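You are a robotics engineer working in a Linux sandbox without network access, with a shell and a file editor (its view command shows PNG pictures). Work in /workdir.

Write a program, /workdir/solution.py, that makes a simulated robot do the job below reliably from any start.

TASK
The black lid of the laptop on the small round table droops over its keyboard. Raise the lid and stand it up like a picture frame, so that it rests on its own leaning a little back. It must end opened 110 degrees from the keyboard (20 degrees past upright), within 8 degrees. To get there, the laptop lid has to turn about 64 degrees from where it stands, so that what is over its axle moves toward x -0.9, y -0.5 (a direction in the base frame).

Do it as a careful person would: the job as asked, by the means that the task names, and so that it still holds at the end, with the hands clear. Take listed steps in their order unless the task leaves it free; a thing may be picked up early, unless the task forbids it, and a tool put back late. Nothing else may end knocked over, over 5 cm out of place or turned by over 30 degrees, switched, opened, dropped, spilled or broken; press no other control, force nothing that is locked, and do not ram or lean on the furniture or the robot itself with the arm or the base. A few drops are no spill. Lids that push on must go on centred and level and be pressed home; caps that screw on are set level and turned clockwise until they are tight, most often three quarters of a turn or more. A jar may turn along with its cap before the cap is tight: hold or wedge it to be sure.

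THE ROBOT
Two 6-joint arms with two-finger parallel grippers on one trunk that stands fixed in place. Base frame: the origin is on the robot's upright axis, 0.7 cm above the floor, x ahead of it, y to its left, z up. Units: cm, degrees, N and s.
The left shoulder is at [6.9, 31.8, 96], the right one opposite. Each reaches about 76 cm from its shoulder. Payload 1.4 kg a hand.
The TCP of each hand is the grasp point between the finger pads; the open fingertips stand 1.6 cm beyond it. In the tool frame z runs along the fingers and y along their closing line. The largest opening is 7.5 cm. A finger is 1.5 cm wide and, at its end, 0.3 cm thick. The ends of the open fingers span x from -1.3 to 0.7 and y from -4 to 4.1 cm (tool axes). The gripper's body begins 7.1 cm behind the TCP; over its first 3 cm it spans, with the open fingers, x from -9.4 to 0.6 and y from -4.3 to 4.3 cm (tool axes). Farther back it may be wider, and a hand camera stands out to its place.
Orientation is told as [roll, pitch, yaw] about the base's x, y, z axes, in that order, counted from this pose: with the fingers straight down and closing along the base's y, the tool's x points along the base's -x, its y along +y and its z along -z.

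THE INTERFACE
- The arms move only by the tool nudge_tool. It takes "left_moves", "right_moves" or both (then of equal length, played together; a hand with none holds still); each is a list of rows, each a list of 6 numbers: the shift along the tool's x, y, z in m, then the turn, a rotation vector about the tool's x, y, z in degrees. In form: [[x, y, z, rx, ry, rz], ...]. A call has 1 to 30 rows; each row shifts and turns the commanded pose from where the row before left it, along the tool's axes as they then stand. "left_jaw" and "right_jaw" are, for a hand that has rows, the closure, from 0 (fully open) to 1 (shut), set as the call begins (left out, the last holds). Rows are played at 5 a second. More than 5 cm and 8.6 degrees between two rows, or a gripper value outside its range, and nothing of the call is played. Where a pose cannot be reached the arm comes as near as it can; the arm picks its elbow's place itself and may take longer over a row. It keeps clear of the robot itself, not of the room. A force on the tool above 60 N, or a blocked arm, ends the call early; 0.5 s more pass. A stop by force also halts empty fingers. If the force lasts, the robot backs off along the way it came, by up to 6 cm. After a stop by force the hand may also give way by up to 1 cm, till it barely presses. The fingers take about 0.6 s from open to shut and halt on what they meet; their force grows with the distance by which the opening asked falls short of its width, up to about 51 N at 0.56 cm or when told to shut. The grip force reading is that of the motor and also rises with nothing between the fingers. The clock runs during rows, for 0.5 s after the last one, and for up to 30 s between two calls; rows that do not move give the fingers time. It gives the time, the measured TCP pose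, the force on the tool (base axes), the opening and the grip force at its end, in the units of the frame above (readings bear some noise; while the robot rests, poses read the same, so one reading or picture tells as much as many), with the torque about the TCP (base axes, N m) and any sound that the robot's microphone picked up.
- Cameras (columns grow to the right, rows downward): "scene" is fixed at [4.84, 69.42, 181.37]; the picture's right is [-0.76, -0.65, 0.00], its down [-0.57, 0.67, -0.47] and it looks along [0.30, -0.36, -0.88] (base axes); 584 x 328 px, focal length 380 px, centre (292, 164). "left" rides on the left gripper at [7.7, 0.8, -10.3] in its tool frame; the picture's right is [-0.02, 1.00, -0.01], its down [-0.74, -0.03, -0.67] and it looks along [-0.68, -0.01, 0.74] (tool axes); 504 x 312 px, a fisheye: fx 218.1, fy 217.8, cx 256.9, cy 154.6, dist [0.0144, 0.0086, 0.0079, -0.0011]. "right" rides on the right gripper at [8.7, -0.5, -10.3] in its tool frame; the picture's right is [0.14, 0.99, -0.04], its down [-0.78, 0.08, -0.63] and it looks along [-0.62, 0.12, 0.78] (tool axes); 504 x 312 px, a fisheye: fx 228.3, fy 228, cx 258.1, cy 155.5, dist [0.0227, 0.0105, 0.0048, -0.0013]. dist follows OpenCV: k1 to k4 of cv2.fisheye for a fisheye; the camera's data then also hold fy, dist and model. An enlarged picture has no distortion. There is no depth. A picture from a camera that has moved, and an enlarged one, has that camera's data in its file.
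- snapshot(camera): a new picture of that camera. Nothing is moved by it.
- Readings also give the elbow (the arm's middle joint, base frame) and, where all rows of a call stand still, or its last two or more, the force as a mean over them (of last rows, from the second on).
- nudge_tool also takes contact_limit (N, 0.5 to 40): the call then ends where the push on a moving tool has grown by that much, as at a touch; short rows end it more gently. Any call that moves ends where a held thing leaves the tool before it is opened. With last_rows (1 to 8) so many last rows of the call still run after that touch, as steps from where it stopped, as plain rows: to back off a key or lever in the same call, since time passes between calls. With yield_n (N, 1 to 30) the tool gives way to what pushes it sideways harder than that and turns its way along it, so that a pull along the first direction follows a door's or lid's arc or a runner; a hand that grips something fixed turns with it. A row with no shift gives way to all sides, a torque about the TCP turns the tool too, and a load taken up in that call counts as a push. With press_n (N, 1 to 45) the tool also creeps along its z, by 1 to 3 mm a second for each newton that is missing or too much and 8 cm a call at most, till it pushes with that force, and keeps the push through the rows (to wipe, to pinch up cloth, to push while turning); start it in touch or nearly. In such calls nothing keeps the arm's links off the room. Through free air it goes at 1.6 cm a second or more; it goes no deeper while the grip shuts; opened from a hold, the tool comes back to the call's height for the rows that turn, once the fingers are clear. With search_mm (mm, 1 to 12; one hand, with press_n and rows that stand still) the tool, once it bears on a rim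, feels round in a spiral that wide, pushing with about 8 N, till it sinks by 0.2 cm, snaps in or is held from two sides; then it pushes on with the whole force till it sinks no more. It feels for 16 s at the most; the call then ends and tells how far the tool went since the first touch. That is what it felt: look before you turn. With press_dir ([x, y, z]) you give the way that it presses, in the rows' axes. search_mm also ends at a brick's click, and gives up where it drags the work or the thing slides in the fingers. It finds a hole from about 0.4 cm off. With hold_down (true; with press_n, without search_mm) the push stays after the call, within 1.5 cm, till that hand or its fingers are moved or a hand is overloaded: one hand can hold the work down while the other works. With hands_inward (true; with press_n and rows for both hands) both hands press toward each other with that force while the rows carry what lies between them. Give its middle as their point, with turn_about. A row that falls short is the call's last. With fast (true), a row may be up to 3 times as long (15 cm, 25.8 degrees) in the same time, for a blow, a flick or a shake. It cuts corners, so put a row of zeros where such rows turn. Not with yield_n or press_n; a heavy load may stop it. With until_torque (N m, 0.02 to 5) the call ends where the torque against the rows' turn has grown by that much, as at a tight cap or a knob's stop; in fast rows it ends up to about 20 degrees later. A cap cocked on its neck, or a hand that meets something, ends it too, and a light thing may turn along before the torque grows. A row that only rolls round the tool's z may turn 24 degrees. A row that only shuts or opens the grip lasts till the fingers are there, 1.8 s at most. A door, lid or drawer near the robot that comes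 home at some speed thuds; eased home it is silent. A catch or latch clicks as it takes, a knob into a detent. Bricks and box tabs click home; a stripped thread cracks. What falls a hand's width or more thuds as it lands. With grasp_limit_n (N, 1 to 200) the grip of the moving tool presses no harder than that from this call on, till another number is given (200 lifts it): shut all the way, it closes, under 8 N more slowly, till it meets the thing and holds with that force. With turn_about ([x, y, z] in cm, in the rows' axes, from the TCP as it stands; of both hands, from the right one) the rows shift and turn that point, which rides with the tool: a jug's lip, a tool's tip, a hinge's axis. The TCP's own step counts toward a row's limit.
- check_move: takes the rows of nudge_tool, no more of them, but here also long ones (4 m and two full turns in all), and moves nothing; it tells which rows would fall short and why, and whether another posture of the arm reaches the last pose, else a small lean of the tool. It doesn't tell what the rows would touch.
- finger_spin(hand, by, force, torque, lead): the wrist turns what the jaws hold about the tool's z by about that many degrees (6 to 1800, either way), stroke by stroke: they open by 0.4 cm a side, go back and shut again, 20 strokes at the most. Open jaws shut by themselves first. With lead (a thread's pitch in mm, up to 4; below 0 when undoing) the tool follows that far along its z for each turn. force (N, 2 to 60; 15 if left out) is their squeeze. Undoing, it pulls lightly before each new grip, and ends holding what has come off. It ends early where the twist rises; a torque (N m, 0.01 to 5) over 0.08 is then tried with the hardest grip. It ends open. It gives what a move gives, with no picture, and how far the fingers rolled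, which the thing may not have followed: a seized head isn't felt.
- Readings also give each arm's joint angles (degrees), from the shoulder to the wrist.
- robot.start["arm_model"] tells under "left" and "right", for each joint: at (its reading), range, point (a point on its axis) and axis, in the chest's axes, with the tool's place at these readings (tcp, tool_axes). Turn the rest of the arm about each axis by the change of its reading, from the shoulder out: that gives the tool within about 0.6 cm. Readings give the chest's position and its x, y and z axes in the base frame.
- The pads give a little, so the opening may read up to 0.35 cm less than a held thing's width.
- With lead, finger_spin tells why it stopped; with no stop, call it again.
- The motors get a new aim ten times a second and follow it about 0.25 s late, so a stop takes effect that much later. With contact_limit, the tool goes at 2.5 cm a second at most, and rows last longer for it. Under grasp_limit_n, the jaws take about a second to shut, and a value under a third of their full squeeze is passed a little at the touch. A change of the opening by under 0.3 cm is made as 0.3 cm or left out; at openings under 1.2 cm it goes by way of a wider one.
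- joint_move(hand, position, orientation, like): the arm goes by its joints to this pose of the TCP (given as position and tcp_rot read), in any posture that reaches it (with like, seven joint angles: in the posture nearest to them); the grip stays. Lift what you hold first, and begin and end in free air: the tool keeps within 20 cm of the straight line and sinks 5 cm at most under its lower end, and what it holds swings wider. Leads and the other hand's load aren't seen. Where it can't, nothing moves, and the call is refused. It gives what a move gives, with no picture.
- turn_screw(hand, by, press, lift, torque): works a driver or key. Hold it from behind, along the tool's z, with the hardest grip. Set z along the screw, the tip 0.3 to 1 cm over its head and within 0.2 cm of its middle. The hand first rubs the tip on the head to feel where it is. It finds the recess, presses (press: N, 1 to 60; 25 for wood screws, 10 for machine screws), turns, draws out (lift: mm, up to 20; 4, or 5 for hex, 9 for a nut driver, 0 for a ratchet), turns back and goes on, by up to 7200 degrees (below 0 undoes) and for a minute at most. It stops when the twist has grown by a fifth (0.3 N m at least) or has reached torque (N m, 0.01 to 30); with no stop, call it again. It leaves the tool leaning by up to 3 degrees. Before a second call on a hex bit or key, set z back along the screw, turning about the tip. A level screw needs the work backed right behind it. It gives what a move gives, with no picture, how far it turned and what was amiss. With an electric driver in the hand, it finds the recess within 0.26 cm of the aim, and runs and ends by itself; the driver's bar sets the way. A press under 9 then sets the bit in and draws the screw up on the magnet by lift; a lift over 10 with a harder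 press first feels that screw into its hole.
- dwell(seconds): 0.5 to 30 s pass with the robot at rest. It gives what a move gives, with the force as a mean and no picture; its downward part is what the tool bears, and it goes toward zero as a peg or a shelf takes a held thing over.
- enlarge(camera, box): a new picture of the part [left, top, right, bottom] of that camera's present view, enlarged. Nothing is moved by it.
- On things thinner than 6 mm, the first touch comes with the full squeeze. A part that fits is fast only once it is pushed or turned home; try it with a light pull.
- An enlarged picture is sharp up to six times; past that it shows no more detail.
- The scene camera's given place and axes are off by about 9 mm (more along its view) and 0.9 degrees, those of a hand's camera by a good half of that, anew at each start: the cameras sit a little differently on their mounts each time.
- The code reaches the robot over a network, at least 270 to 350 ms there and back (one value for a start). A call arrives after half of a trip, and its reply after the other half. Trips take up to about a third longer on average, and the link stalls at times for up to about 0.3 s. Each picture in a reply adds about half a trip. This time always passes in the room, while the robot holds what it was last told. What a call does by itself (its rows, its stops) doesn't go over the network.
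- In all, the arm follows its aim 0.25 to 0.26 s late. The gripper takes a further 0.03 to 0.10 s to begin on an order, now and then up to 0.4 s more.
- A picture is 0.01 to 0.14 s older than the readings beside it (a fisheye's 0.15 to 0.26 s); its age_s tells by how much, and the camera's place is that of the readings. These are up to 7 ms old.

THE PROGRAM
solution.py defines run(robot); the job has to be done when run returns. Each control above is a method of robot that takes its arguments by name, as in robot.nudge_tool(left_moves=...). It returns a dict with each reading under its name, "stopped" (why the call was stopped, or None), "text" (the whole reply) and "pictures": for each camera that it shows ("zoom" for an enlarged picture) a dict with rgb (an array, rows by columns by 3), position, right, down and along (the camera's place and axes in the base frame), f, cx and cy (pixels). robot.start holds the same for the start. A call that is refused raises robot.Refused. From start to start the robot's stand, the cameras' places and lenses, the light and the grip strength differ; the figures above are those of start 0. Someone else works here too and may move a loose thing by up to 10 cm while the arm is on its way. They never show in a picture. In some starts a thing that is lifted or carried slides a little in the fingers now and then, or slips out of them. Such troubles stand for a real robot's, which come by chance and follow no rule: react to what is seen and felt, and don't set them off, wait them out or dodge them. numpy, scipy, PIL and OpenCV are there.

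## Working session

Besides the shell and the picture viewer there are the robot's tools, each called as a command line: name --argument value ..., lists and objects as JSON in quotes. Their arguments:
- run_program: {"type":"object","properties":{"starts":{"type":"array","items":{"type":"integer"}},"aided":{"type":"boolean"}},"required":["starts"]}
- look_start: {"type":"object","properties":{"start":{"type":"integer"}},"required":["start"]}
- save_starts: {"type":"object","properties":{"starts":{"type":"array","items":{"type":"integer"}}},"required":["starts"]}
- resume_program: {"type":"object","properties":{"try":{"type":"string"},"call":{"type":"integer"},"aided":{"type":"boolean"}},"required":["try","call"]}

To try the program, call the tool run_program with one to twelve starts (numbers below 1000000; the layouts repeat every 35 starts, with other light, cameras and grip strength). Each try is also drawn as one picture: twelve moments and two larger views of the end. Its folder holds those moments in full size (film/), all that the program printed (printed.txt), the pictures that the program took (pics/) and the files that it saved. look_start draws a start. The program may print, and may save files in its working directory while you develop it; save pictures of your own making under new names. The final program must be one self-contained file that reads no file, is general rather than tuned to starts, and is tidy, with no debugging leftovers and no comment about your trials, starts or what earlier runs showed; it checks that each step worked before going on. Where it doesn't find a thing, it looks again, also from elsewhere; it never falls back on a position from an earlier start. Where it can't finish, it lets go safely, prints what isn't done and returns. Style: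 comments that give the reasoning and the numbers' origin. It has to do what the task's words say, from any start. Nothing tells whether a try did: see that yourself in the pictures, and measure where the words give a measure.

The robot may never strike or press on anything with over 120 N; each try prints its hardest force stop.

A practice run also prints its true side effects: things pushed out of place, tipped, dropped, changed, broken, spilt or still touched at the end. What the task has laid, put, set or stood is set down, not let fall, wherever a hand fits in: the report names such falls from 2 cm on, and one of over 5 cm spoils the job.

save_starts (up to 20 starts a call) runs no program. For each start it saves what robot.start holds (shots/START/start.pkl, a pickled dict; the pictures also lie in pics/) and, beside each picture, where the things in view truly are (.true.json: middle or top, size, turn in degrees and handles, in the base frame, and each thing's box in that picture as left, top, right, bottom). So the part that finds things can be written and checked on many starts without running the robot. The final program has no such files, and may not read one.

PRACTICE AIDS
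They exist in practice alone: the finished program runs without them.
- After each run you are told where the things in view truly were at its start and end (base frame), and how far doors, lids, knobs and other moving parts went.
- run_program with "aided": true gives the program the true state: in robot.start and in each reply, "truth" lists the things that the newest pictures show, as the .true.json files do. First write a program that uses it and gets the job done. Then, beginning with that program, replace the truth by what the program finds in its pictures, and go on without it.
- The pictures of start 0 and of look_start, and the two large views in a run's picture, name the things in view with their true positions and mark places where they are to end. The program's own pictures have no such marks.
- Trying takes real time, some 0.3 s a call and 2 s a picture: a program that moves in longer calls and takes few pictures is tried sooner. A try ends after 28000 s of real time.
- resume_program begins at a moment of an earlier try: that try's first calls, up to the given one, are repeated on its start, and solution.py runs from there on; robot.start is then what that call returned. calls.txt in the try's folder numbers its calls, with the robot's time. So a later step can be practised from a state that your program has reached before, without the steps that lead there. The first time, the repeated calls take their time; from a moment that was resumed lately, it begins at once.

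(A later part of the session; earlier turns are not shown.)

```bash
cd /workdir && cat core.py; echo ------; cat aided.py; echo ------; cat try1.py; echo ------; cat batch.py; echo -----; cat tr.py
```

```text
import numpy as np
from scipy.optimize import least_squares
from scipy.spatial.transform import Rotation

UP = np.array([0., 0., 1.])
JOINTS = [0, 1, 3, 4, 5, 6]
STIFFNESS = np.array([80., 80., 80., 10., 10., 10.])
FLEX = 0.075
MAX_STRAIN = 37.5
LID_LENGTH, HALF_WIDTH, SCREEN, BACK = 22.3, 14.8, 0.13, 0.83
BASE_DEPTH, BASE_HEIGHT = 22.9, 1.5
GOAL = 110.


def turn(axis, angle):
    x, y, z = axis
    k = np.array([[0, -z, y], [z, 0, -x], [-y, x, 0]])
    return np.eye(3) + np.sin(angle) * k + (1 - np.cos(angle)) * k @ k


def degrees_of(rotation):
    return Rotation.from_matrix(rotation).as_rotvec(degrees=True)


def lid_axes(angle):
    c, s = np.cos(np.radians(angle)), np.sin(np.radians(angle))
    return np.array([c, 0, s]), np.array([-s, 0, c])


class Laptop:
    def __init__(self, hinge, yaw, angle):
        self.hinge, self.yaw, self.angle = np.array(hinge, float), yaw, angle
        self.axes = turn(UP, np.radians(yaw))

    def world(self, p):
        return self.hinge + np.asarray(p) @ self.axes.T

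    def middle(self):
        return self.world(([BASE_DEPTH, 0, 0] + LID_LENGTH * lid_axes(self.angle)[0]) / 4)

    def local(self, p):
        return (np.asarray(p) - self.hinge) @ self.axes


def box_distance(points, low, high):
    beyond = np.maximum(low - points, points - high)
    return np.linalg.norm(np.maximum(beyond, 0), axis=1) + np.minimum(beyond.max(axis=1), 0)


class Arm:
    def __init__(self, start, side):
        self.side, self.mirror = side, -1 if side == 'left' else 1
        model = start['arm_model'][side]
        chest, axes = np.array(start['chest position']), np.array(start['chest axes'])
        self.at = np.array(model['at'])[JOINTS]
        self.points = np.array(model['point'])[JOINTS] @ axes + chest
        self.axes = np.array(model['axis'])[JOINTS] @ axes
        self.axes /= np.linalg.norm(self.axes, axis=1)[:, None]
        self.tcp = np.array(model['tcp']) @ axes + chest
        self.tool = Rotation.from_matrix((np.array(model['tool_axes']) @ axes).T).as_matrix()
        self.low, self.high = np.array(model['range'])[JOINTS].T + [[8], [-8]]
        self.low[2] = 24
        self.high[3] -= 10
        self.high[5] += 5
        self.aim = self.at.copy()
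        self.read(start)

    def read(self, reply):
        self.joints = np.array(reply[self.side + '_joint angles'])[JOINTS]
        self.width = reply[self.side + '_width']
        self.force = np.array(reply[self.side + '_contact_force'])
        self.torque = np.array(reply[self.side + '_wrist_torque'])

    def chain(self, q):
        rot, shift, points, axes = np.eye(3), np.zeros(3), [], []
        for point, axis, angle in zip(self.points, self.axes, np.radians(q - self.at)):
            points.append(rot @ point + shift)
            axes.append(rot @ axis)
            step = turn(axis, angle)
            shift, rot = shift + rot @ (point - step @ point), rot @ step
        return rot @ self.tcp + shift, rot @ self.tool, np.array(points), np.array(axes)

    def pose(self, q):
        return self.chain(q)[:2]

    def balls(self, q, opening):
        p, r, points, _ = self.chain(q)
        hand = [[x, side * (opening / 2 + y), z, radius] for side in (1, -1)
                for x, y, z, radius in ([0, 0, 1, .8], [-1.5, 0, -2.5, 2], [-1.5, 1.4, -7, 2.5], [-7.5, 1.4, -7, 2.5])]
        hand = np.array(hand + [[-4.5, 0, -12, 3.5], [-4.5, 0, -17, 3.5], [4, 0, -12, 1], [9, 0, -11.8, 2.5]])
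        links = np.vstack([np.linspace(points[2], points[3], 5), (points[3] + points[4]) / 2])
        return np.vstack([p + hand[:, :3] @ r.T, links]), np.r_[hand[:, 3], [4] * 6]

    def bent(self):
        return self.joints - FLEX * (self.aim - self.joints)

    def solve(self, errors, seed, hold=0.01):
        fit = least_squares(lambda q: np.r_[errors(q), hold * (q - seed)], np.clip(seed, self.low + .1, self.high - .1),
                            bounds=(self.low, self.high), xtol=1e-4, ftol=1e-4)
        return fit.x

    def reach(self, point, rot, seed, on_tool=(0, 0, 0)):
        def errors(q):
            p, r = self.pose(q)
            return np.r_[p + r @ on_tool - point, 0.1 * degrees_of(rot.T @ r)]
        return self.solve(errors, seed, 0.001)

    def shifted(self, q, shift):
        p, r = self.pose(q)
        return self.reach(p + shift, r, q)

    def lead(self, q, point, force, moment=(0, 0, 0)):
        _, _, points, axes = self.chain(q)
        torques = np.sum(axes * (np.cross((point - points) / 100, force) + moment), axis=1)
        return np.degrees(torques / STIFFNESS) * (1 + FLEX)

    def strain(self, q):
        (p0, r0), (p1, r1) = self.pose(self.joints), self.pose(q)
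        return np.linalg.norm(p1 - p0) + np.linalg.norm(degrees_of(r0.T @ r1)) / 2

    def share(self, q, lead):
        return next((scale for scale in np.linspace(1, 0, 41) if self.strain(q + scale * lead) <= MAX_STRAIN), 0.)

    def went_slack(self):
        lead = (self.aim - self.joints)[1]
        borne = -self.lead(self.joints, self.pose(self.joints)[0], self.force, self.torque)[1]
        return self.strain(self.aim) > 25 and lead > 7 and borne < .3 * lead

    def capped(self, q, lead):
        return q + self.share(q, lead) * lead


class Halted(Exception):
    pass


class Rig:
    def __init__(self, robot):
        self.robot = robot
        self.left, self.right = Arm(robot.start, 'left'), Arm(robot.start, 'right')

    def move(self, goals, jaws=None, step=3., wait=0, **options):
        count = 1
        while True:
            paths = {arm: [arm.pose(arm.aim + (q - arm.aim) * k / count) for k in range(count + 1)] for arm, q in goals.items()}
            rows = {arm: [[*(r0.T @ (p1 - p0) / 100), *degrees_of(r0.T @ r1)] for (p0, r0), (p1, r1) in zip(path, path[1:])]
                    for arm, path in paths.items()}
            every = np.vstack(list(rows.values()))
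            longest = max(100 * np.linalg.norm(every[:, :3], axis=1).max(), np.linalg.norm(every[:, 3:], axis=1).max() / 2.2)
            if longest <= step:
                break
            count = max(count + 1, int(count * longest / step))
        for arm, opening in (jaws or {}).items():
            options[arm.side + '_jaw'] = float(np.clip(1 - opening / 7.5, 0, 1))
        for first in range(0, count + wait, 30):
            moves = {arm.side + '_moves': np.array(r + [[0.] * 6] * wait)[first:first + 30].tolist() for arm, r in rows.items()}
            reply = self.robot.nudge_tool(**moves, **options)
            for arm in (self.left, self.right):
                arm.read(reply)
            if reply['stopped']:
                break
        for arm, q in goals.items():
            arm.aim = q
        if reply['stopped'] or any(arm.went_slack() for arm in goals):
            for arm in goals:
                arm.aim = arm.joints + np.clip(FLEX * (arm.aim - arm.joints), -2, 2)
            raise Halted(reply['stopped'] or 'the arms went slack')


# ---------------------------------------------------------------- hand shape
def lower_tip(opening):
    return np.array([0.7, -opening / 2 - 0.25, 1.6])


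# stage, opening, yaw, pitch, roll
LEVER = np.array([[0, 0, 74, 26, 68], [2, 0, 76, 36, 32], [3, 0, 82, 39, 13], [4, 4, 85, 39, 12], [5, 7.5, 86, 39, 11], [6, 7.5, 88, 42, 2]])


def lever_pose(arm, laptop, stage, spot, seed):
    opening, yaw, pitch, roll = (np.interp(stage, LEVER[:, 0], column) for column in LEVER.T[1:])
    wanted = pointing(laptop, yaw, pitch, roll)

    def errors(q):
        p, r = arm.pose(q)
        return np.r_[2 * (p + r @ lower_tip(opening) - laptop.world(spot)), 30 * (r[2, 1] - wanted[2, 1]),
                     [5, 5, 10] * (r[:, 2] - wanted[:, 2]), 3 * max(0, 2.4 - (r @ ([9, 0, -11.8] - lower_tip(opening)))[2])]
    return arm.solve(errors, seed, 0.002), opening


P = dict(depth=3.5, cone=17, j4=56, pinch=9)


def pad_normal(arm, rot):
    return rot[:, 1] * arm.mirror


def skew_of(arm, rot, laptop, angle):
    along, normal = lid_axes(angle)
    pad = pad_normal(arm, rot) @ laptop.axes
    return np.degrees(np.arctan2(-pad @ along, pad @ normal))


def bite(arm, skew, shut=0):
    skew = np.radians(np.clip(skew, 5, 76))
    depth = min(P['depth'], 7.5 / np.tan(skew) - .7 / np.sin(skew))
    opening = 7.5 + shut * (depth * np.tan(skew) + .7 / np.cos(skew) - 7.5)
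    return np.array([-.3, -arm.mirror * opening / 2, 1.6 - depth])


def hook_pose(arm, laptop, angle, across, seed=np.array([25, 65, 30, 50, 88, -65.]), shut=0, wrist=56, least=15):
    along, normal = lid_axes(angle)
    edge = LID_LENGTH * along + SCREEN * normal + [0, across, 0]

    def errors(q):
        p, r = arm.pose(q)
        skew = skew_of(arm, r, laptop, angle)
        off = laptop.local(p + r @ bite(arm, skew, shut)) - edge
        return np.r_[[10, 2, 10] * off, 30 * r[:, 1] @ laptop.axes[:, 1],
                     .05 * (skew - least), 3 * r[:, 2] @ laptop.axes[:, 1], .5 * max(0, q[3] - wrist)]
    q = arm.solve(errors, seed)
    return q, skew_of(arm, arm.pose(q)[1], laptop, angle)


def pointing(laptop, yaw, pitch, roll):
    down = Rotation.from_euler('ZYZ', [laptop.yaw + yaw, 90 + pitch, roll], degrees=True)
    return down.as_matrix()


EYES = dict(left=[-21, 18, 46], right=[-16, -32, 39])


def view_pose(arm, target, aside=(0, 0, 0)):
    eye = target + turn(UP, np.arctan2(target[1], target[0])) @ np.add(EYES[arm.side], aside)

    def errors(q):
        p, r = arm.pose(q)
        camera = p + r @ [8.2, 0, -10.3]
        sight = (target - camera) @ r
        return np.r_[.3 * (camera - eye), 40 * (sight / np.linalg.norm(sight) - [-.4, .49 * arm.mirror, .775])]
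    return arm.solve(errors, np.array([20, 10, 70, 50, 90, -60.]))
------
import sys; sys.path.insert(0,'/workdir')
import pickle, numpy as np, job, core
from lib import truth, lidframe
def run(robot):
    data=[];first={};lines=[];short=[];forces=[]
    def look(j,tag):
        got=None
        if tag=='start': rs=[robot.start]
        else: rs=[robot.snapshot(camera=c) for c in {'near':['right','left'],'hook':['left']}.get(tag,['scene','left','right'])]
        for r in rs:
            got=truth(r,'laptop lid') or got
        data.append(dict(tag=tag,pics={c:p for r in rs for c,p in r['pictures'].items()},lid=got,joints=(j.left.joints,j.right.joints),aims=(j.left.aim,j.right.aim),widths=(j.left.width,j.right.width),things=[r.get('truth') for r in rs]))
        pickle.dump(data,open('data.pkl','wb'))
        if not got: return None
        O,f,h,th=lidframe(got);L=core.Laptop(O,np.degrees(np.arctan2(f[1],f[0])),th);first.setdefault('L',L)
        d=first['L'].local(O);s=f'{tag} th {th:.1f} d({d[0]:.1f} {d[1]:.1f}) yaw {L.yaw-first["L"].yaw:.1f}'
        lines.append(s)
        if tag in('between','end'):short.append(s)
        return L
    def log(j,tag,**k):
        if tag=='pull':forces.append(k['T'])
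        lines.append(tag+' '+' '.join('%s %.0f'%x for x in k.items())+' w%.1f %.1f'%(j.left.width,j.right.width)+f' F {j.left.force.round(0)} {j.right.force.round(0)}')
    job.LOG=log;moves=[];old=core.Rig.move
    class Spy:
        def __getattr__(s,n): return getattr(robot,n)
        def nudge_tool(s,**kw):
            r=robot.nudge_tool(**kw);moves[-1]['calls'].append((kw,{k:v for k,v in r.items() if k not in('pictures','truth')}));return r
    def move(self,goals,*a,**k):
        self.robot=Spy();moves.append(dict(before={x.side:(x.aim.copy(),x.joints.copy()) for x in(self.left,self.right)},goals={x.side:q for x,q in goals.items()},calls=[],line=len(lines)));return old(self,goals,*a,**k)
    core.Rig.move=move
    try: job.run(robot,look)
    except core.Halted as x: print('HALTED',x)
    finally:
        pickle.dump((({k:v for k,v in robot.start.items() if k!='pictures'}),moves),open('moves.pkl','wb'))
        print('T',np.round(np.median(forces or [0])),'|'.join(short));open('log.txt','w').write('\n'.join(lines)+'\n')
------
import re,sys,job,core
from sim import *
def one(n,verbose=False,noise=0,P={},**kw):
    core.P.update(P)
    s=Sim(n,**kw);rng=np.random.default_rng(n+kw.get('seed',0));e=rng.normal(size=5)*noise;rec={}
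    def look(j,tag):
        O,f,h,th=lidframe(s.truth()[0]);return core.Laptop(O+e[:3]*[.5,.5,.4],np.degrees(np.arctan2(f[1],f[0]))+e[3],th+1.5*e[4])
    def log(j,tag,**k):
        rec.setdefault(tag,s.state())
        if verbose and re.match(verbose,tag):print(tag,' '.join('%s %.0f'%x for x in k.items()),'w%.1f|'%(j.left.width),re.sub(r'\S*>table \[.*?\]@\[.*?\]|left|ight|\.(?=[ \]])'+('' if P.get('at') else r'|@\[.*?\]'),'',s.show()).replace('  ',' ').replace('  ',' ').replace('[ ','['))
    job.LOG=log
    try: job.run(s,look);msg=''
    except core.Halted as x: msg=str(x)
    bad={k:round(v) for k,v in s.hits.items() if k[1] not in('lid','base','table') or not k[0][-2:] in('f0','f1','te','or')}
    return f"{n} "+' '.join('%s %.2g'%(k,kw[k]) for k in('tau','pad','mut') if k in kw)+''.join(f'|{t[:3]} %.0f (%.0f %.0f) y%.0f'%rec[t][:4] for t in rec if t.startswith(('levered','Rdrew','Bdrew','drew','pulled','open','end')))+f' tilt {s.maxtilt:.0f} lead {s.maxlead:.0f} t {s.d.time:.0f} {bad or ""} {msg}'
if __name__=='__main__':
    A=sys.argv+['{}']*3
    print(one(int(A[1]),A[3],tau=float(A[2]),P=eval(A[4]),**dict(dict(err=0),**eval(A[5]))))
------
import os;os.environ['OMP_NUM_THREADS']='1';os.environ['OPENBLAS_NUM_THREADS']='1'
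import sys,multiprocessing as mp,try1,numpy as np
def w(a):
    try: return str({k:v for k,v in a.get('P',{}).items() if k!='nolever'} or '')+str(a.get('at',''))+' '+try1.one(**dict(dict(err=0),**a))
    except Exception as e:
        import traceback;return f'{a} EXC {traceback.format_exc()[-300:]}'
def R(n,seed,lo=.6,hi=4.8,**k):
    g=np.random.default_rng(n*100+seed);return dict(dict(n=n,seed=seed,err=1,noise=1,tau=g.uniform(lo,hi),pad=g.uniform(.4,.9),mut=g.uniform(.26,.6)),**k)
if __name__=='__main__':
    with mp.Pool(2,maxtasksperchild=1) as p:
        for r in p.imap(w,eval(sys.argv[1])): 
            print(r.replace("'",""),flush=True)
            if "EXC" in r: break
-----
import sys,batch,try1
from batch import R
print(try1.one(verbose=sys.argv[2],**eval(sys.argv[1])))
```

```bash
cd /workdir && cat sim.py; echo ------; cat photo.py | tail -60; echo -----; cat lib.py; echo ----; cat e6.py
```

```text
"""Own rough model of the arms, the table and the laptop, for trying controllers offline."""
import mujoco, pickle, sys, time
from geo import *
class Refused(Exception): pass
def S(v): return ' '.join('%.5f'%x for x in np.ravel(v))
def finger(s):
    V=[]
    for z,xs,t0,t1 in [(1.6,(.7,-.6),0,.25),(0,(.7,-2),0,.55),(-2,(.7,-3.8),0,1.1),(-4,(.7,-6),0,2.),(-6.3,(.7,-9.4),0,2.8)]:
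        V.append([(x,s*t,z) for x in xs for t in (t0,t1)])
    return [np.array(V[i]+V[i+1])/100 for i in range(4)]
class Sim:
    Refused=Refused
    def __init__(s,n,tau=3.,mu=.33,mut=.3,pad=.9,seed=0,err=1.,mass=1.,flex=.075,fr=1.,at=None):
        rng=np.random.default_rng(seed+1000*n)
        s.start=pickle.load(open(f'/workdir/shots/{n}/start.pkl','rb'));s.T=things(n)
        s.O,f,h,s.th0=lidframe(s.T['laptop lid']);s.A=np.c_[f,h,UP];s.flex=flex
        if at: s.O=np.r_[at[:2],s.O[2]];s.A=rot(UP,np.radians(at[2]));s.th0=at[3];s.T={}
        s.arms={k:Arm(s,k) for k in('left','right')}
        s.off={k:err*rng.normal(size=6)*[.2,.2,.3,1.5,1.5,1.5] for k in s.arms}
        X='';ACT='';EQ=''
        ME=''.join(f'<mesh name="f{j}{i}" vertex="{S(v)}"/>' for j,sg in enumerate((1,-1)) for i,v in enumerate(finger(sg)))
        for k,a in s.arms.items():
            ct='contype="2" conaffinity="5"' if k=='left' else 'contype="4" conaffinity="3"'
            for i in range(6):
                X+=f'<body name="{k}{i}" gravcomp="1"><inertial pos="{S(a.pt[i]/100)}" mass="{[1,1,1,.5,.4,.3][i]}" diaginertia=".002 .002 .002"/><joint name="{k}{i}" pos="{S(a.pt[i]/100)}" axis="{S(a.ax[i])}" range="{S(np.radians(a.rng[i]-a.at[i]))}" armature=".05" damping="{[8,8,8,1,1,1][i]}" frictionloss="{fr*[.8,.8,.8,.08,.08,.08][i]}"/>'
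                ACT+=f'<position name="{k}{i}" joint="{k}{i}" kp="{KJ[i]/(1+flex)}"/>'
                if i in(1,2): X+=f'<geom name="{k}link{i}" type="capsule" fromto="{S(a.pt[i]/100)} {S(a.pt[i+1]/100)}" size=".035" {ct}/>'
                if i==3: X+=f'<geom name="{k}link3" type="capsule" fromto="{S(a.pt[3]/100)} {S((a.tcp+a.R@[-4.5,0,-16.5])/100+(a.pt[4]-a.tcp-a.R@[-4.5,0,-16.5])/np.linalg.norm(a.pt[4]-a.tcp-a.R@[-4.5,0,-16.5])*.045)}" size=".034" {ct}/>'
            q=Rot.from_matrix(a.R).as_quat()
            X+=f'<body name="{k}tool" pos="{S(a.tcp/100)}" quat="{S(np.r_[q[3],q[:3]])}" gravcomp="1"><inertial pos="0 0 -.1" mass=".3" diaginertia=".001 .001 .001"/>'
            X+=f'<geom name="{k}plate" type="box" pos="-.044 0 -.082" size=".05 .043 .011" {ct}/><geom name="{k}motor" type="cylinder" pos="-.045 0 -.14" size=".031 .047" {ct}/><geom name="{k}cam" type="box" pos=".09 0 -.118" size=".017 .017 .017" {ct}/><geom name="{k}brk" type="box" pos=".035 0 -.122" size=".045 .006 .004" {ct}/>'
            for j,sg in enumerate((1,-1)):
                X+=f'<body name="{k}f{j}" gravcomp="1"><inertial pos="0 0 0" mass=".1" diaginertia=".0001 .0001 .0001"/><joint name="{k}f{j}" type="slide" axis="0 {sg} 0" range="0 .0375" armature="1" damping="100"/>'+''.join(f'<geom name="{k}f{j}_{i}" type="mesh" mesh="f{j}{i}" {ct}/>' for i in range(4))+f'<geom name="{k}f{j}_p" type="box" pos="-.0015 {sg*.0006} -.004" size=".0075 .0008 .0197" friction="{pad} .002 .0001" {ct}/></body>'
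            EQ+=f'<joint joint1="{k}f0" joint2="{k}f1" solref=".005 1"/>'
            ACT+=f'<position name="{k}jaw" joint="{k}f0" kp="36000" forcerange="-102 102"/>'
            X+='</body>'*7
        q=Rot.from_matrix(s.A).as_quat();Q=S(np.r_[q[3],q[:3]]);W=lambda p:S((s.O+s.A@p)/100)
        OB=''
        for nm,t in s.T.items():
            if nm in('water bottle','bottle cap'): OB+=f'<geom name="{nm}" type="cylinder" pos="{S(np.array(t["centre"])/100)}" size="{t["size"][0]/200} {t["size"][2]/200}"/>'
            if nm in('small parts box','parts carton'): OB+=f'<geom name="{nm}" type="box" pos="{S(np.array(t["centre"])/100)}" size="{S(np.array(t["size"])/200)}" euler="0 0 {np.radians(t["yaw"])}"/>'
        xml=f'''<mujoco><compiler angle="radian"/><option timestep=".002" integrator="implicitfast" cone="elliptic" impratio="10" noslip_iterations="3"/>
<default><geom friction="{mu} .002 .0001" solref=".006 1" contype="1" conaffinity="7"/></default><asset>{ME}</asset><worldbody><light pos="0 0 3"/>
<geom name="table" type="box" pos="{W([-1,3,-3.5])}" quat="{Q}" size=".31 .29 .02" friction="{mut} .002 .0001" priority="1" rgba="1 .5 0 1"/>{OB}{X}
<body name="base" pos="{W([0,0,0])}" quat="{Q}"><freejoint name="base"/><geom name="base" type="box" pos=".115 0 -.0075" size=".114 .148 .0075" mass="{.9*mass}"/>
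<body name="lid"><joint name="lid" axis="0 -1 0" range="0 2.27" frictionloss="{tau}" damping=".05" armature=".002" solreffriction=".005 1" solimpfriction=".99 .999 .001"/><geom name="lid" type="box" pos=".1115 0 .0048" size=".1115 .148 .0035" mass="{.42*mass}" rgba=".1 .1 .1 1"/></body></body>
</worldbody><equality>{EQ}</equality><actuator>{ACT}</actuator></mujoco>'''
        s.m=m=mujoco.MjModel.from_xml_string(xml);s.d=d=mujoco.MjData(m)
        d.joint('lid').qpos[0]=np.radians(s.th0)
        s.ji={k:[m.joint(f'{k}{i}').qposadr[0] for i in range(6)] for k in s.arms}
        s.ai={k:[m.actuator(f'{k}{i}').id for i in range(6)] for k in s.arms}
        s.w={k:7.5 for k in s.arms};s.wg=dict(s.w);s.gl={k:51. for k in s.arms}
        for k in s.arms:
            d.joint(k+'f0').qpos[0]=d.joint(k+'f1').qpos[0]=.0375;d.actuator(k+'jaw').ctrl[0]=.0375
            d.qpos[s.ji[k]]=np.radians(s.off[k])
        s.tipg={m.geom(f'{k}f{j}_{i}').id:(k,pad if i=='p' else mu) for k in s.arms for j in(0,1) for i in(0,'p')}
        for g in s.tipg: m.geom_priority[g]=2
        s.hits={};s.maxtilt=0;s.maxlead=0;s.blocked=0;s.calls=0
        s.play({k:a.q for k,a in s.arms.items()},.3)
        s.start=dict(s.start);s.start['truth']=s.truth()
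    def qm(s,k):
        a=s.arms[k];qt=np.degrees(s.d.qpos[s.ji[k]])+a.at-s.off[k];return qt+s.flex/(1+s.flex)*(a.q-qt)
    def play(s,goal,T):
        n=max(1,int(T/.02));q0={k:a.q.copy() for k,a in s.arms.items()}
        for i in range(n):
            for k,a in s.arms.items():
                a.q=q0[k]+(goal.get(k,q0[k])-q0[k])*(i+1)/n
                s.d.ctrl[s.ai[k]]=np.radians(a.q-a.at+s.off[k])
                s.w[k]+=np.clip(s.wg[k]-s.w[k],-.25,.25);j=s.m.actuator(k+'jaw');s.d.ctrl[j.id]=s.w[k]/200;j.forcerange[:]=[-2*s.gl[k],2*s.gl[k]]
            mujoco.mj_step(s.m,s.d,10)
            for (g1,g2),fr in zip(s.d.contact.geom,s.d.contact.frame):
                for g in(g1,g2):
                    if g in s.tipg:
                        k,mu=s.tipg[g];s.m.geom_friction[g,0]=mu if abs(s.d.body(k+'tool').xmat[1::3]@fr[:3])>.65 else .02
        for (a,b),F in s.contacts().items(): s.hits[a,b]=max(s.hits.get((a,b),0),np.linalg.norm(F[0]))
        s.maxtilt=max(s.maxtilt,s.state()[4])
    def contacts(s):
        C={};f=np.zeros(6)
        for i in range(s.d.ncon):
            c=s.d.contact[i];a,b=s.m.geom(c.geom1).name,s.m.geom(c.geom2).name
            mujoco.mj_contactForce(s.m,s.d,i,f);F=c.frame.reshape(3,3).T@f[:3]
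            if not a.startswith(('left','right')):a,b,F=b,a,-F
            if (a,b) in(('base','table'),('table','base')) or f[0]<.05:continue
            k=(a.split('_')[0],b);o=C.get(k,[np.zeros(3),np.zeros(3),0]);C[k]=[o[0]+F@s.A,o[1]+f[0]*((c.pos*100-s.O)@s.A),o[2]+f[0]]
        return {k:(v[0],v[1]/v[2]) for k,v in C.items()}
    def state(s):
        b=s.d.body('base');R=s.A.T@b.xmat.reshape(3,3);c=(b.xpos*100-s.O)@s.A+R@[11.5,0,0]-[11.5,0,0]
        return np.degrees(s.d.joint('lid').qpos[0]),c[0],c[1],np.degrees(np.arctan2(R[1,0],R[0,0])),np.degrees(np.arccos(min(1,R[2,2])))
    def show(s): return 'th %.1f d(%.1f %.1f) yaw %.1f tilt %.1f '%s.state()+' '.join(f'{a}>{b} {F.round(0)}@{p.round(0)}' for (a,b),(F,p) in s.contacts().items())
    def truth(s):
        b=s.d.body('base');R=b.xmat.reshape(3,3)
        return [dict(name='laptop lid',axis=list(-R[:,1]),pivot=list(b.xpos*100-14.8*R[:,1]),now=s.state()[0])]
    def read(s,stopped=None):
        r=dict(time=s.d.time,stopped=stopped,pictures={},text='')
        for k,a in s.arms.items():
            q=s.qm(k);p,R,P,X=a.fk(q);Jm=np.r_[np.cross(X,(p-P)/100).T,X.T]
            W=-np.linalg.lstsq(Jm.T,KJ*np.radians(a.q-q),rcond=1e-3)[0]
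            r.update({k+'_position':list(p),k+'_tcp_rot':list(Rot.from_matrix(R@R0).as_euler('xyz',degrees=True)),k+'_joint angles':list(np.insert(q,2,0)),k+'_width':round(float(s.d.joint(k+'f0').qpos[0]*200),2),k+'_contact_force':list(W[:3]),k+'_wrist_torque':list(W[3:])})
        return r
    def solve(s,a,p,R,q):
        for _ in range(8):
            p1,R1,P,X=a.fk(q);e=np.r_[p-p1,15*Rot.from_matrix(R@R1.T).as_rotvec()]
            if np.abs(e).max()<1e-3:break
            Jm=np.r_[np.cross(X,p1-P).T,15*X.T];q=np.clip(q+np.degrees(Jm.T@np.linalg.solve(Jm@Jm.T+.05*np.eye(6),e)),a.rng[:,0],a.rng[:,1])
        return q
    def nudge_tool(s,left_moves=None,right_moves=None,left_jaw=None,right_jaw=None,grasp_limit_n=None,**kw):
        M={k:v for k,v in(('left',left_moves),('right',right_moves)) if v};s.calls+=1
        for k,j in(('left',left_jaw),('right',right_jaw)):
            if j is not None and k in M:
                if not 0<=j<=1: raise Refused('jaw')
                s.wg[k]=7.5*(1-j)
            if grasp_limit_n and k in M:s.gl[k]=min(51,grasp_limit_n)
        n=len(next(iter(M.values())));assert n<=30
        for i in range(n):
            g={}
            for k,rows in M.items():
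                a=s.arms[k];x=np.array(rows[i]);assert np.linalg.norm(x[:3])<=.05 and np.linalg.norm(x[3:])<=8.6
                a.cp=a.cp+a.cR@x[:3]*100;a.cR=a.cR@Rot.from_rotvec(x[3:],degrees=True).as_matrix();g[k]=s.solve(a,a.cp,a.cR,a.q)
            s.play(g,.2)
            for k in M:
                a=s.arms[k];q=s.qm(k);lead=np.linalg.norm(a.fk(q)[0]-a.cp)+.5*np.linalg.norm(rv(a.fk(q)[1].T@a.cR));s.maxlead=max(s.maxlead,lead*(i==n-1))
                if lead>40 and i==n-1:
                    s.blocked+=1;G={x:s.qm(x) for x in M}
                    for x in M: s.arms[x].cp,s.arms[x].cR=s.arms[x].fk(G[x])[:2]
                    s.play(G,.1);s.play({},.5);return s.read(f'stopped ({k} hand): the arm was blocked')
        s.play({},.5);return s.read()
    def dwell(s,seconds): s.play({},seconds);return s.read()
    def snapshot(s,camera):
        r=s.read();r['truth']=s.truth();return r
------
import sys; sys.path.insert(0,'/workdir')
import pickle, numpy as np, job, core, eyes
from lib import truth, lidframe
def run(robot):
    j=job.Job(robot);data=[]
    table=eyes.find_table(robot.start['pictures'].values())[0]
    j.home=j.laptop=core.Laptop(table+[0,0,1.5],np.degrees(np.arctan2(table[1],table[0])),90)
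    target=table+[0,0,7]
    for tag,aside in (('first',[0,0,0]),('views',[0,0,0]),('aside',[-6,-6,0])):
        for a in (j.right,j.left): j.travel(a,core.view_pose(a,target,aside),0)
        rs=[robot.snapshot(camera=c) for c in ['scene','left','right']];got=None
        for r in rs: got=truth(r,'laptop lid') or got
        data.append(dict(tag=tag,pics={c:p for r in rs for c,p in r['pictures'].items()},lid=got,joints=(j.left.joints,j.right.joints),aims=(j.left.aim,j.right.aim),widths=(j.left.width,j.right.width),things=[r.get('truth') for r in rs]))
        O,f,h,th=lidframe(got);j.home=j.laptop=core.Laptop(O,np.degrees(np.arctan2(f[1],f[0])),th);target=j.laptop.middle()
    pickle.dump(data,open('data.pkl','wb'));pickle.dump((({k:v for k,v in robot.start.items() if k!='pictures'}),[]),open('moves.pkl','wb'))
-----
import numpy as np,pickle
from scipy.spatial.transform import Rotation as Rot
from scipy.optimize import least_squares
np.set_printoptions(precision=2,suppress=True,linewidth=200)
J=[0,1,3,4,5,6]
R0=np.diag([-1.,1,-1])
def rot(axis,a):
    x,y,z=axis; K=np.array([[0,-z,y],[z,0,-x],[-y,x,0]])
    return np.eye(3)+np.sin(a)*K+(1-np.cos(a))*K@K
def rpy2R(a): return Rot.from_euler('xyz',a,degrees=True).as_matrix()@R0
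def rv(R): return np.degrees(Rot.from_matrix(R).as_rotvec())
class Arm:
    def __init__(s,robot,side):
        start=robot.start; s.robot=robot; s.side=side
        m=start['arm_model'][side]; c=np.array(start['chest position']); A=np.array(start['chest axes']).T
        s.at=np.array(m['at'])[J]; s.rng=np.array(m['range'])[J]
        s.pt=np.array(m['point'])[J]@A.T+c; s.ax=np.array(m['axis'])[J]@A.T
        s.ax/=np.linalg.norm(s.ax,axis=1)[:,None]
        s.tcp=A@np.array(m['tcp'])+c; s.R=Rot.from_matrix(A@np.array(m['tool_axes']).T).as_matrix()
        s.q=s.at.copy(); s.cp,s.cR=s.fk(s.q)[:2]; s.last=start
    def fk(s,q):
        R=np.eye(3);t=np.zeros(3);P=[];X=[]
        for i in range(6):
            P.append(R@s.pt[i]+t);X.append(R@s.ax[i])
            r=rot(s.ax[i],np.radians(q[i]-s.at[i]))
            t=t+R@(s.pt[i]-r@s.pt[i]);R=R@r
        return R@s.tcp+t,R@s.R,np.array(P),np.array(X)
    def ik(s,p,R,q0,wr=0.3):
        def f(q):
            a,B=s.fk(q)[:2]; return np.r_[a-p,wr*rv(R.T@B),0.001*(q-q0)]
        lo=s.rng[:,0]+3;hi=s.rng[:,1]-3; lo[2]=22
        r=least_squares(f,np.clip(q0,lo+.1,hi-.1),bounds=(lo,hi)); return r.x,np.linalg.norm(r.fun[:3]),np.linalg.norm(r.fun[3:6])/wr
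    def rows(s,qs,ds=3.,da=6.):
        rows=[];q=s.q;p,R=s.cp,s.cR
        for q1 in qs:
            n=1
            while True:
                ps=[s.fk(q+(q1-q)*k/n)[:2] for k in range(n+1)]
                if all(np.linalg.norm(a[0]-b[0])<=ds and np.linalg.norm(rv(a[1].T@b[1]))<=da for a,b in zip(ps,ps[1:])):break
                n+=1
            for p1,R1 in ps[1:]:
                rows.append([*(R.T@(p1-p)/100),*rv(R.T@R1)]);p,R=p1,R1
            q=q1
        s.q=q;s.cp,s.cR=p,R
        return [[float(v) for v in r] for r in rows]
    def go(s,qs,jaw=None,ds=3.,da=6.,**kw):
        rows=s.rows(qs,ds,da)
        for i in range(0,len(rows),30):
            a={s.side+'_moves':rows[i:i+30],**kw}
            if jaw is not None:a[s.side+'_jaw']=jaw
            r=s.last=s.robot.nudge_tool(**a)
            if r['stopped']: print('STOPPED',r['stopped']);break
        s.report();return r
    def report(s):
        r=s.last;p=np.array(r[s.side+'_position']);R=rpy2R(r[s.side+'_tcp_rot']);q=np.array(r[s.side+'_joint angles'])[J]
        a,B=s.fk(q)[:2]
        print(f"t={r['time']:.1f} p",p,'dp',p-s.cp,'dR',rv(R@s.cR.T),'dq',q-s.q,'F',r[s.side+'_contact_force'],'w',r[s.side+'_width'],'fkerr',round(np.linalg.norm(a-p),2),round(np.linalg.norm(rv(B.T@R)),2))
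def truth(r,name):
    t=r.get('truth') or []
    if isinstance(t,dict): t=t.get('things',[])
    for x in t:
        if x['name']==name:return x
def lidframe(l):
    h=-np.array(l['axis']);h/=np.linalg.norm(h); f=np.cross(h,[0,0,1]); return np.array(l['pivot'])+14.8*h,f,h,l['now']
KJ=np.array([80,80,80,10,10,10.])
def offset(a,q,pt,F,M=(0,0,0)):
    """joint offsets (deg) that make the arm at q exert force F (N) at world point pt (cm) and moment M (Nm)"""
    p,R,P,X=a.fk(q)
    tau=np.array([X[i]@(np.cross((pt-P[i])/100,F)+M) for i in range(6)])
    return np.degrees(tau/KJ)
def both(robot,goals,jaws={},ds=2.,da=4.,hold=0,**kw):
    """goals: {arm: q}; straight in joint space, played together"""
    n=1
    while True:
        P={a:[a.fk(a.q+(q-a.q)*k/n)[:2] for k in range(n+1)] for a,q in goals.items()}
        if all(np.linalg.norm(x[0]-y[0])<=ds and np.linalg.norm(rv(x[1].T@y[1]))<=da for ps in P.values() for x,y in zip(ps,ps[1:])):break
        n+=1
    rows={}
    for a,ps in P.items():
        p,R=a.cp,a.cR;rr=[]
        for p1,R1 in ps[1:]:
            rr.append([float(v) for v in (*(R.T@(p1-p)/100),*rv(R.T@R1))]);p,R=p1,R1
        rows[a]=rr+[[0.]*6]*hold;a.cp,a.cR,a.q=p,R,goals[a]
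    for i in range(0,n+hold,30):
        r=robot.nudge_tool(**{a.side+'_moves':rr[i:i+30] for a,rr in rows.items()},**{a.side+'_jaw':v for a,v in jaws.items()},**kw)
        for a in goals:a.last=r
        if r['stopped']: print('STOPPED',r['stopped']);raise SystemExit
    return r
def meas(a,r): return np.array(r[a.side+'_joint angles'])[J]
def lim(a,q,o,qm=None,mx=21.):
    p=a.fk(q if qm is None else qm)[0]
    while np.linalg.norm(a.fk(q+o)[0]-p)>mx:o=o*.97
    return q+o
----
from e3 import *
def w(r):
    out=[];seen=set()
    for d in pickle.load(open(r+'/data.pkl','rb')):
        if d['tag'] not in('near','hook') or not d['lid']:continue
        c='right' if d['tag']=='near' else 'left'
        if c=='left' and d['widths'][0]<7 or c in seen: continue
        seen.add(c)
        L=true(d);pv=pivots(r,d)
        v=View(d['pics'][c],L.world([10,-5,8]),pv[c]);v.doubt[3:6]=1.
        sc,su,F,m,sl=settle([v],L,[.001]*3+[.3,.3])
        out.append((f"{r[5:]} {c[0]} th{L.angle:.0f} {sc:.0f} {su:.2f} r{sl[0][:3]@L.axes} t{sl[0][3:6]@L.axes}",draw(v,F,sl[0],m[0],r[5:],0)))
    return out
if __name__=='__main__':
    O=sum(mp.Pool(2).map(w,sorted(glob.glob('runs/03[24]_*'))),[])
    for o,_ in O:print(o)
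    sheet([i for _,i in O],'pics/v.png',6)
```

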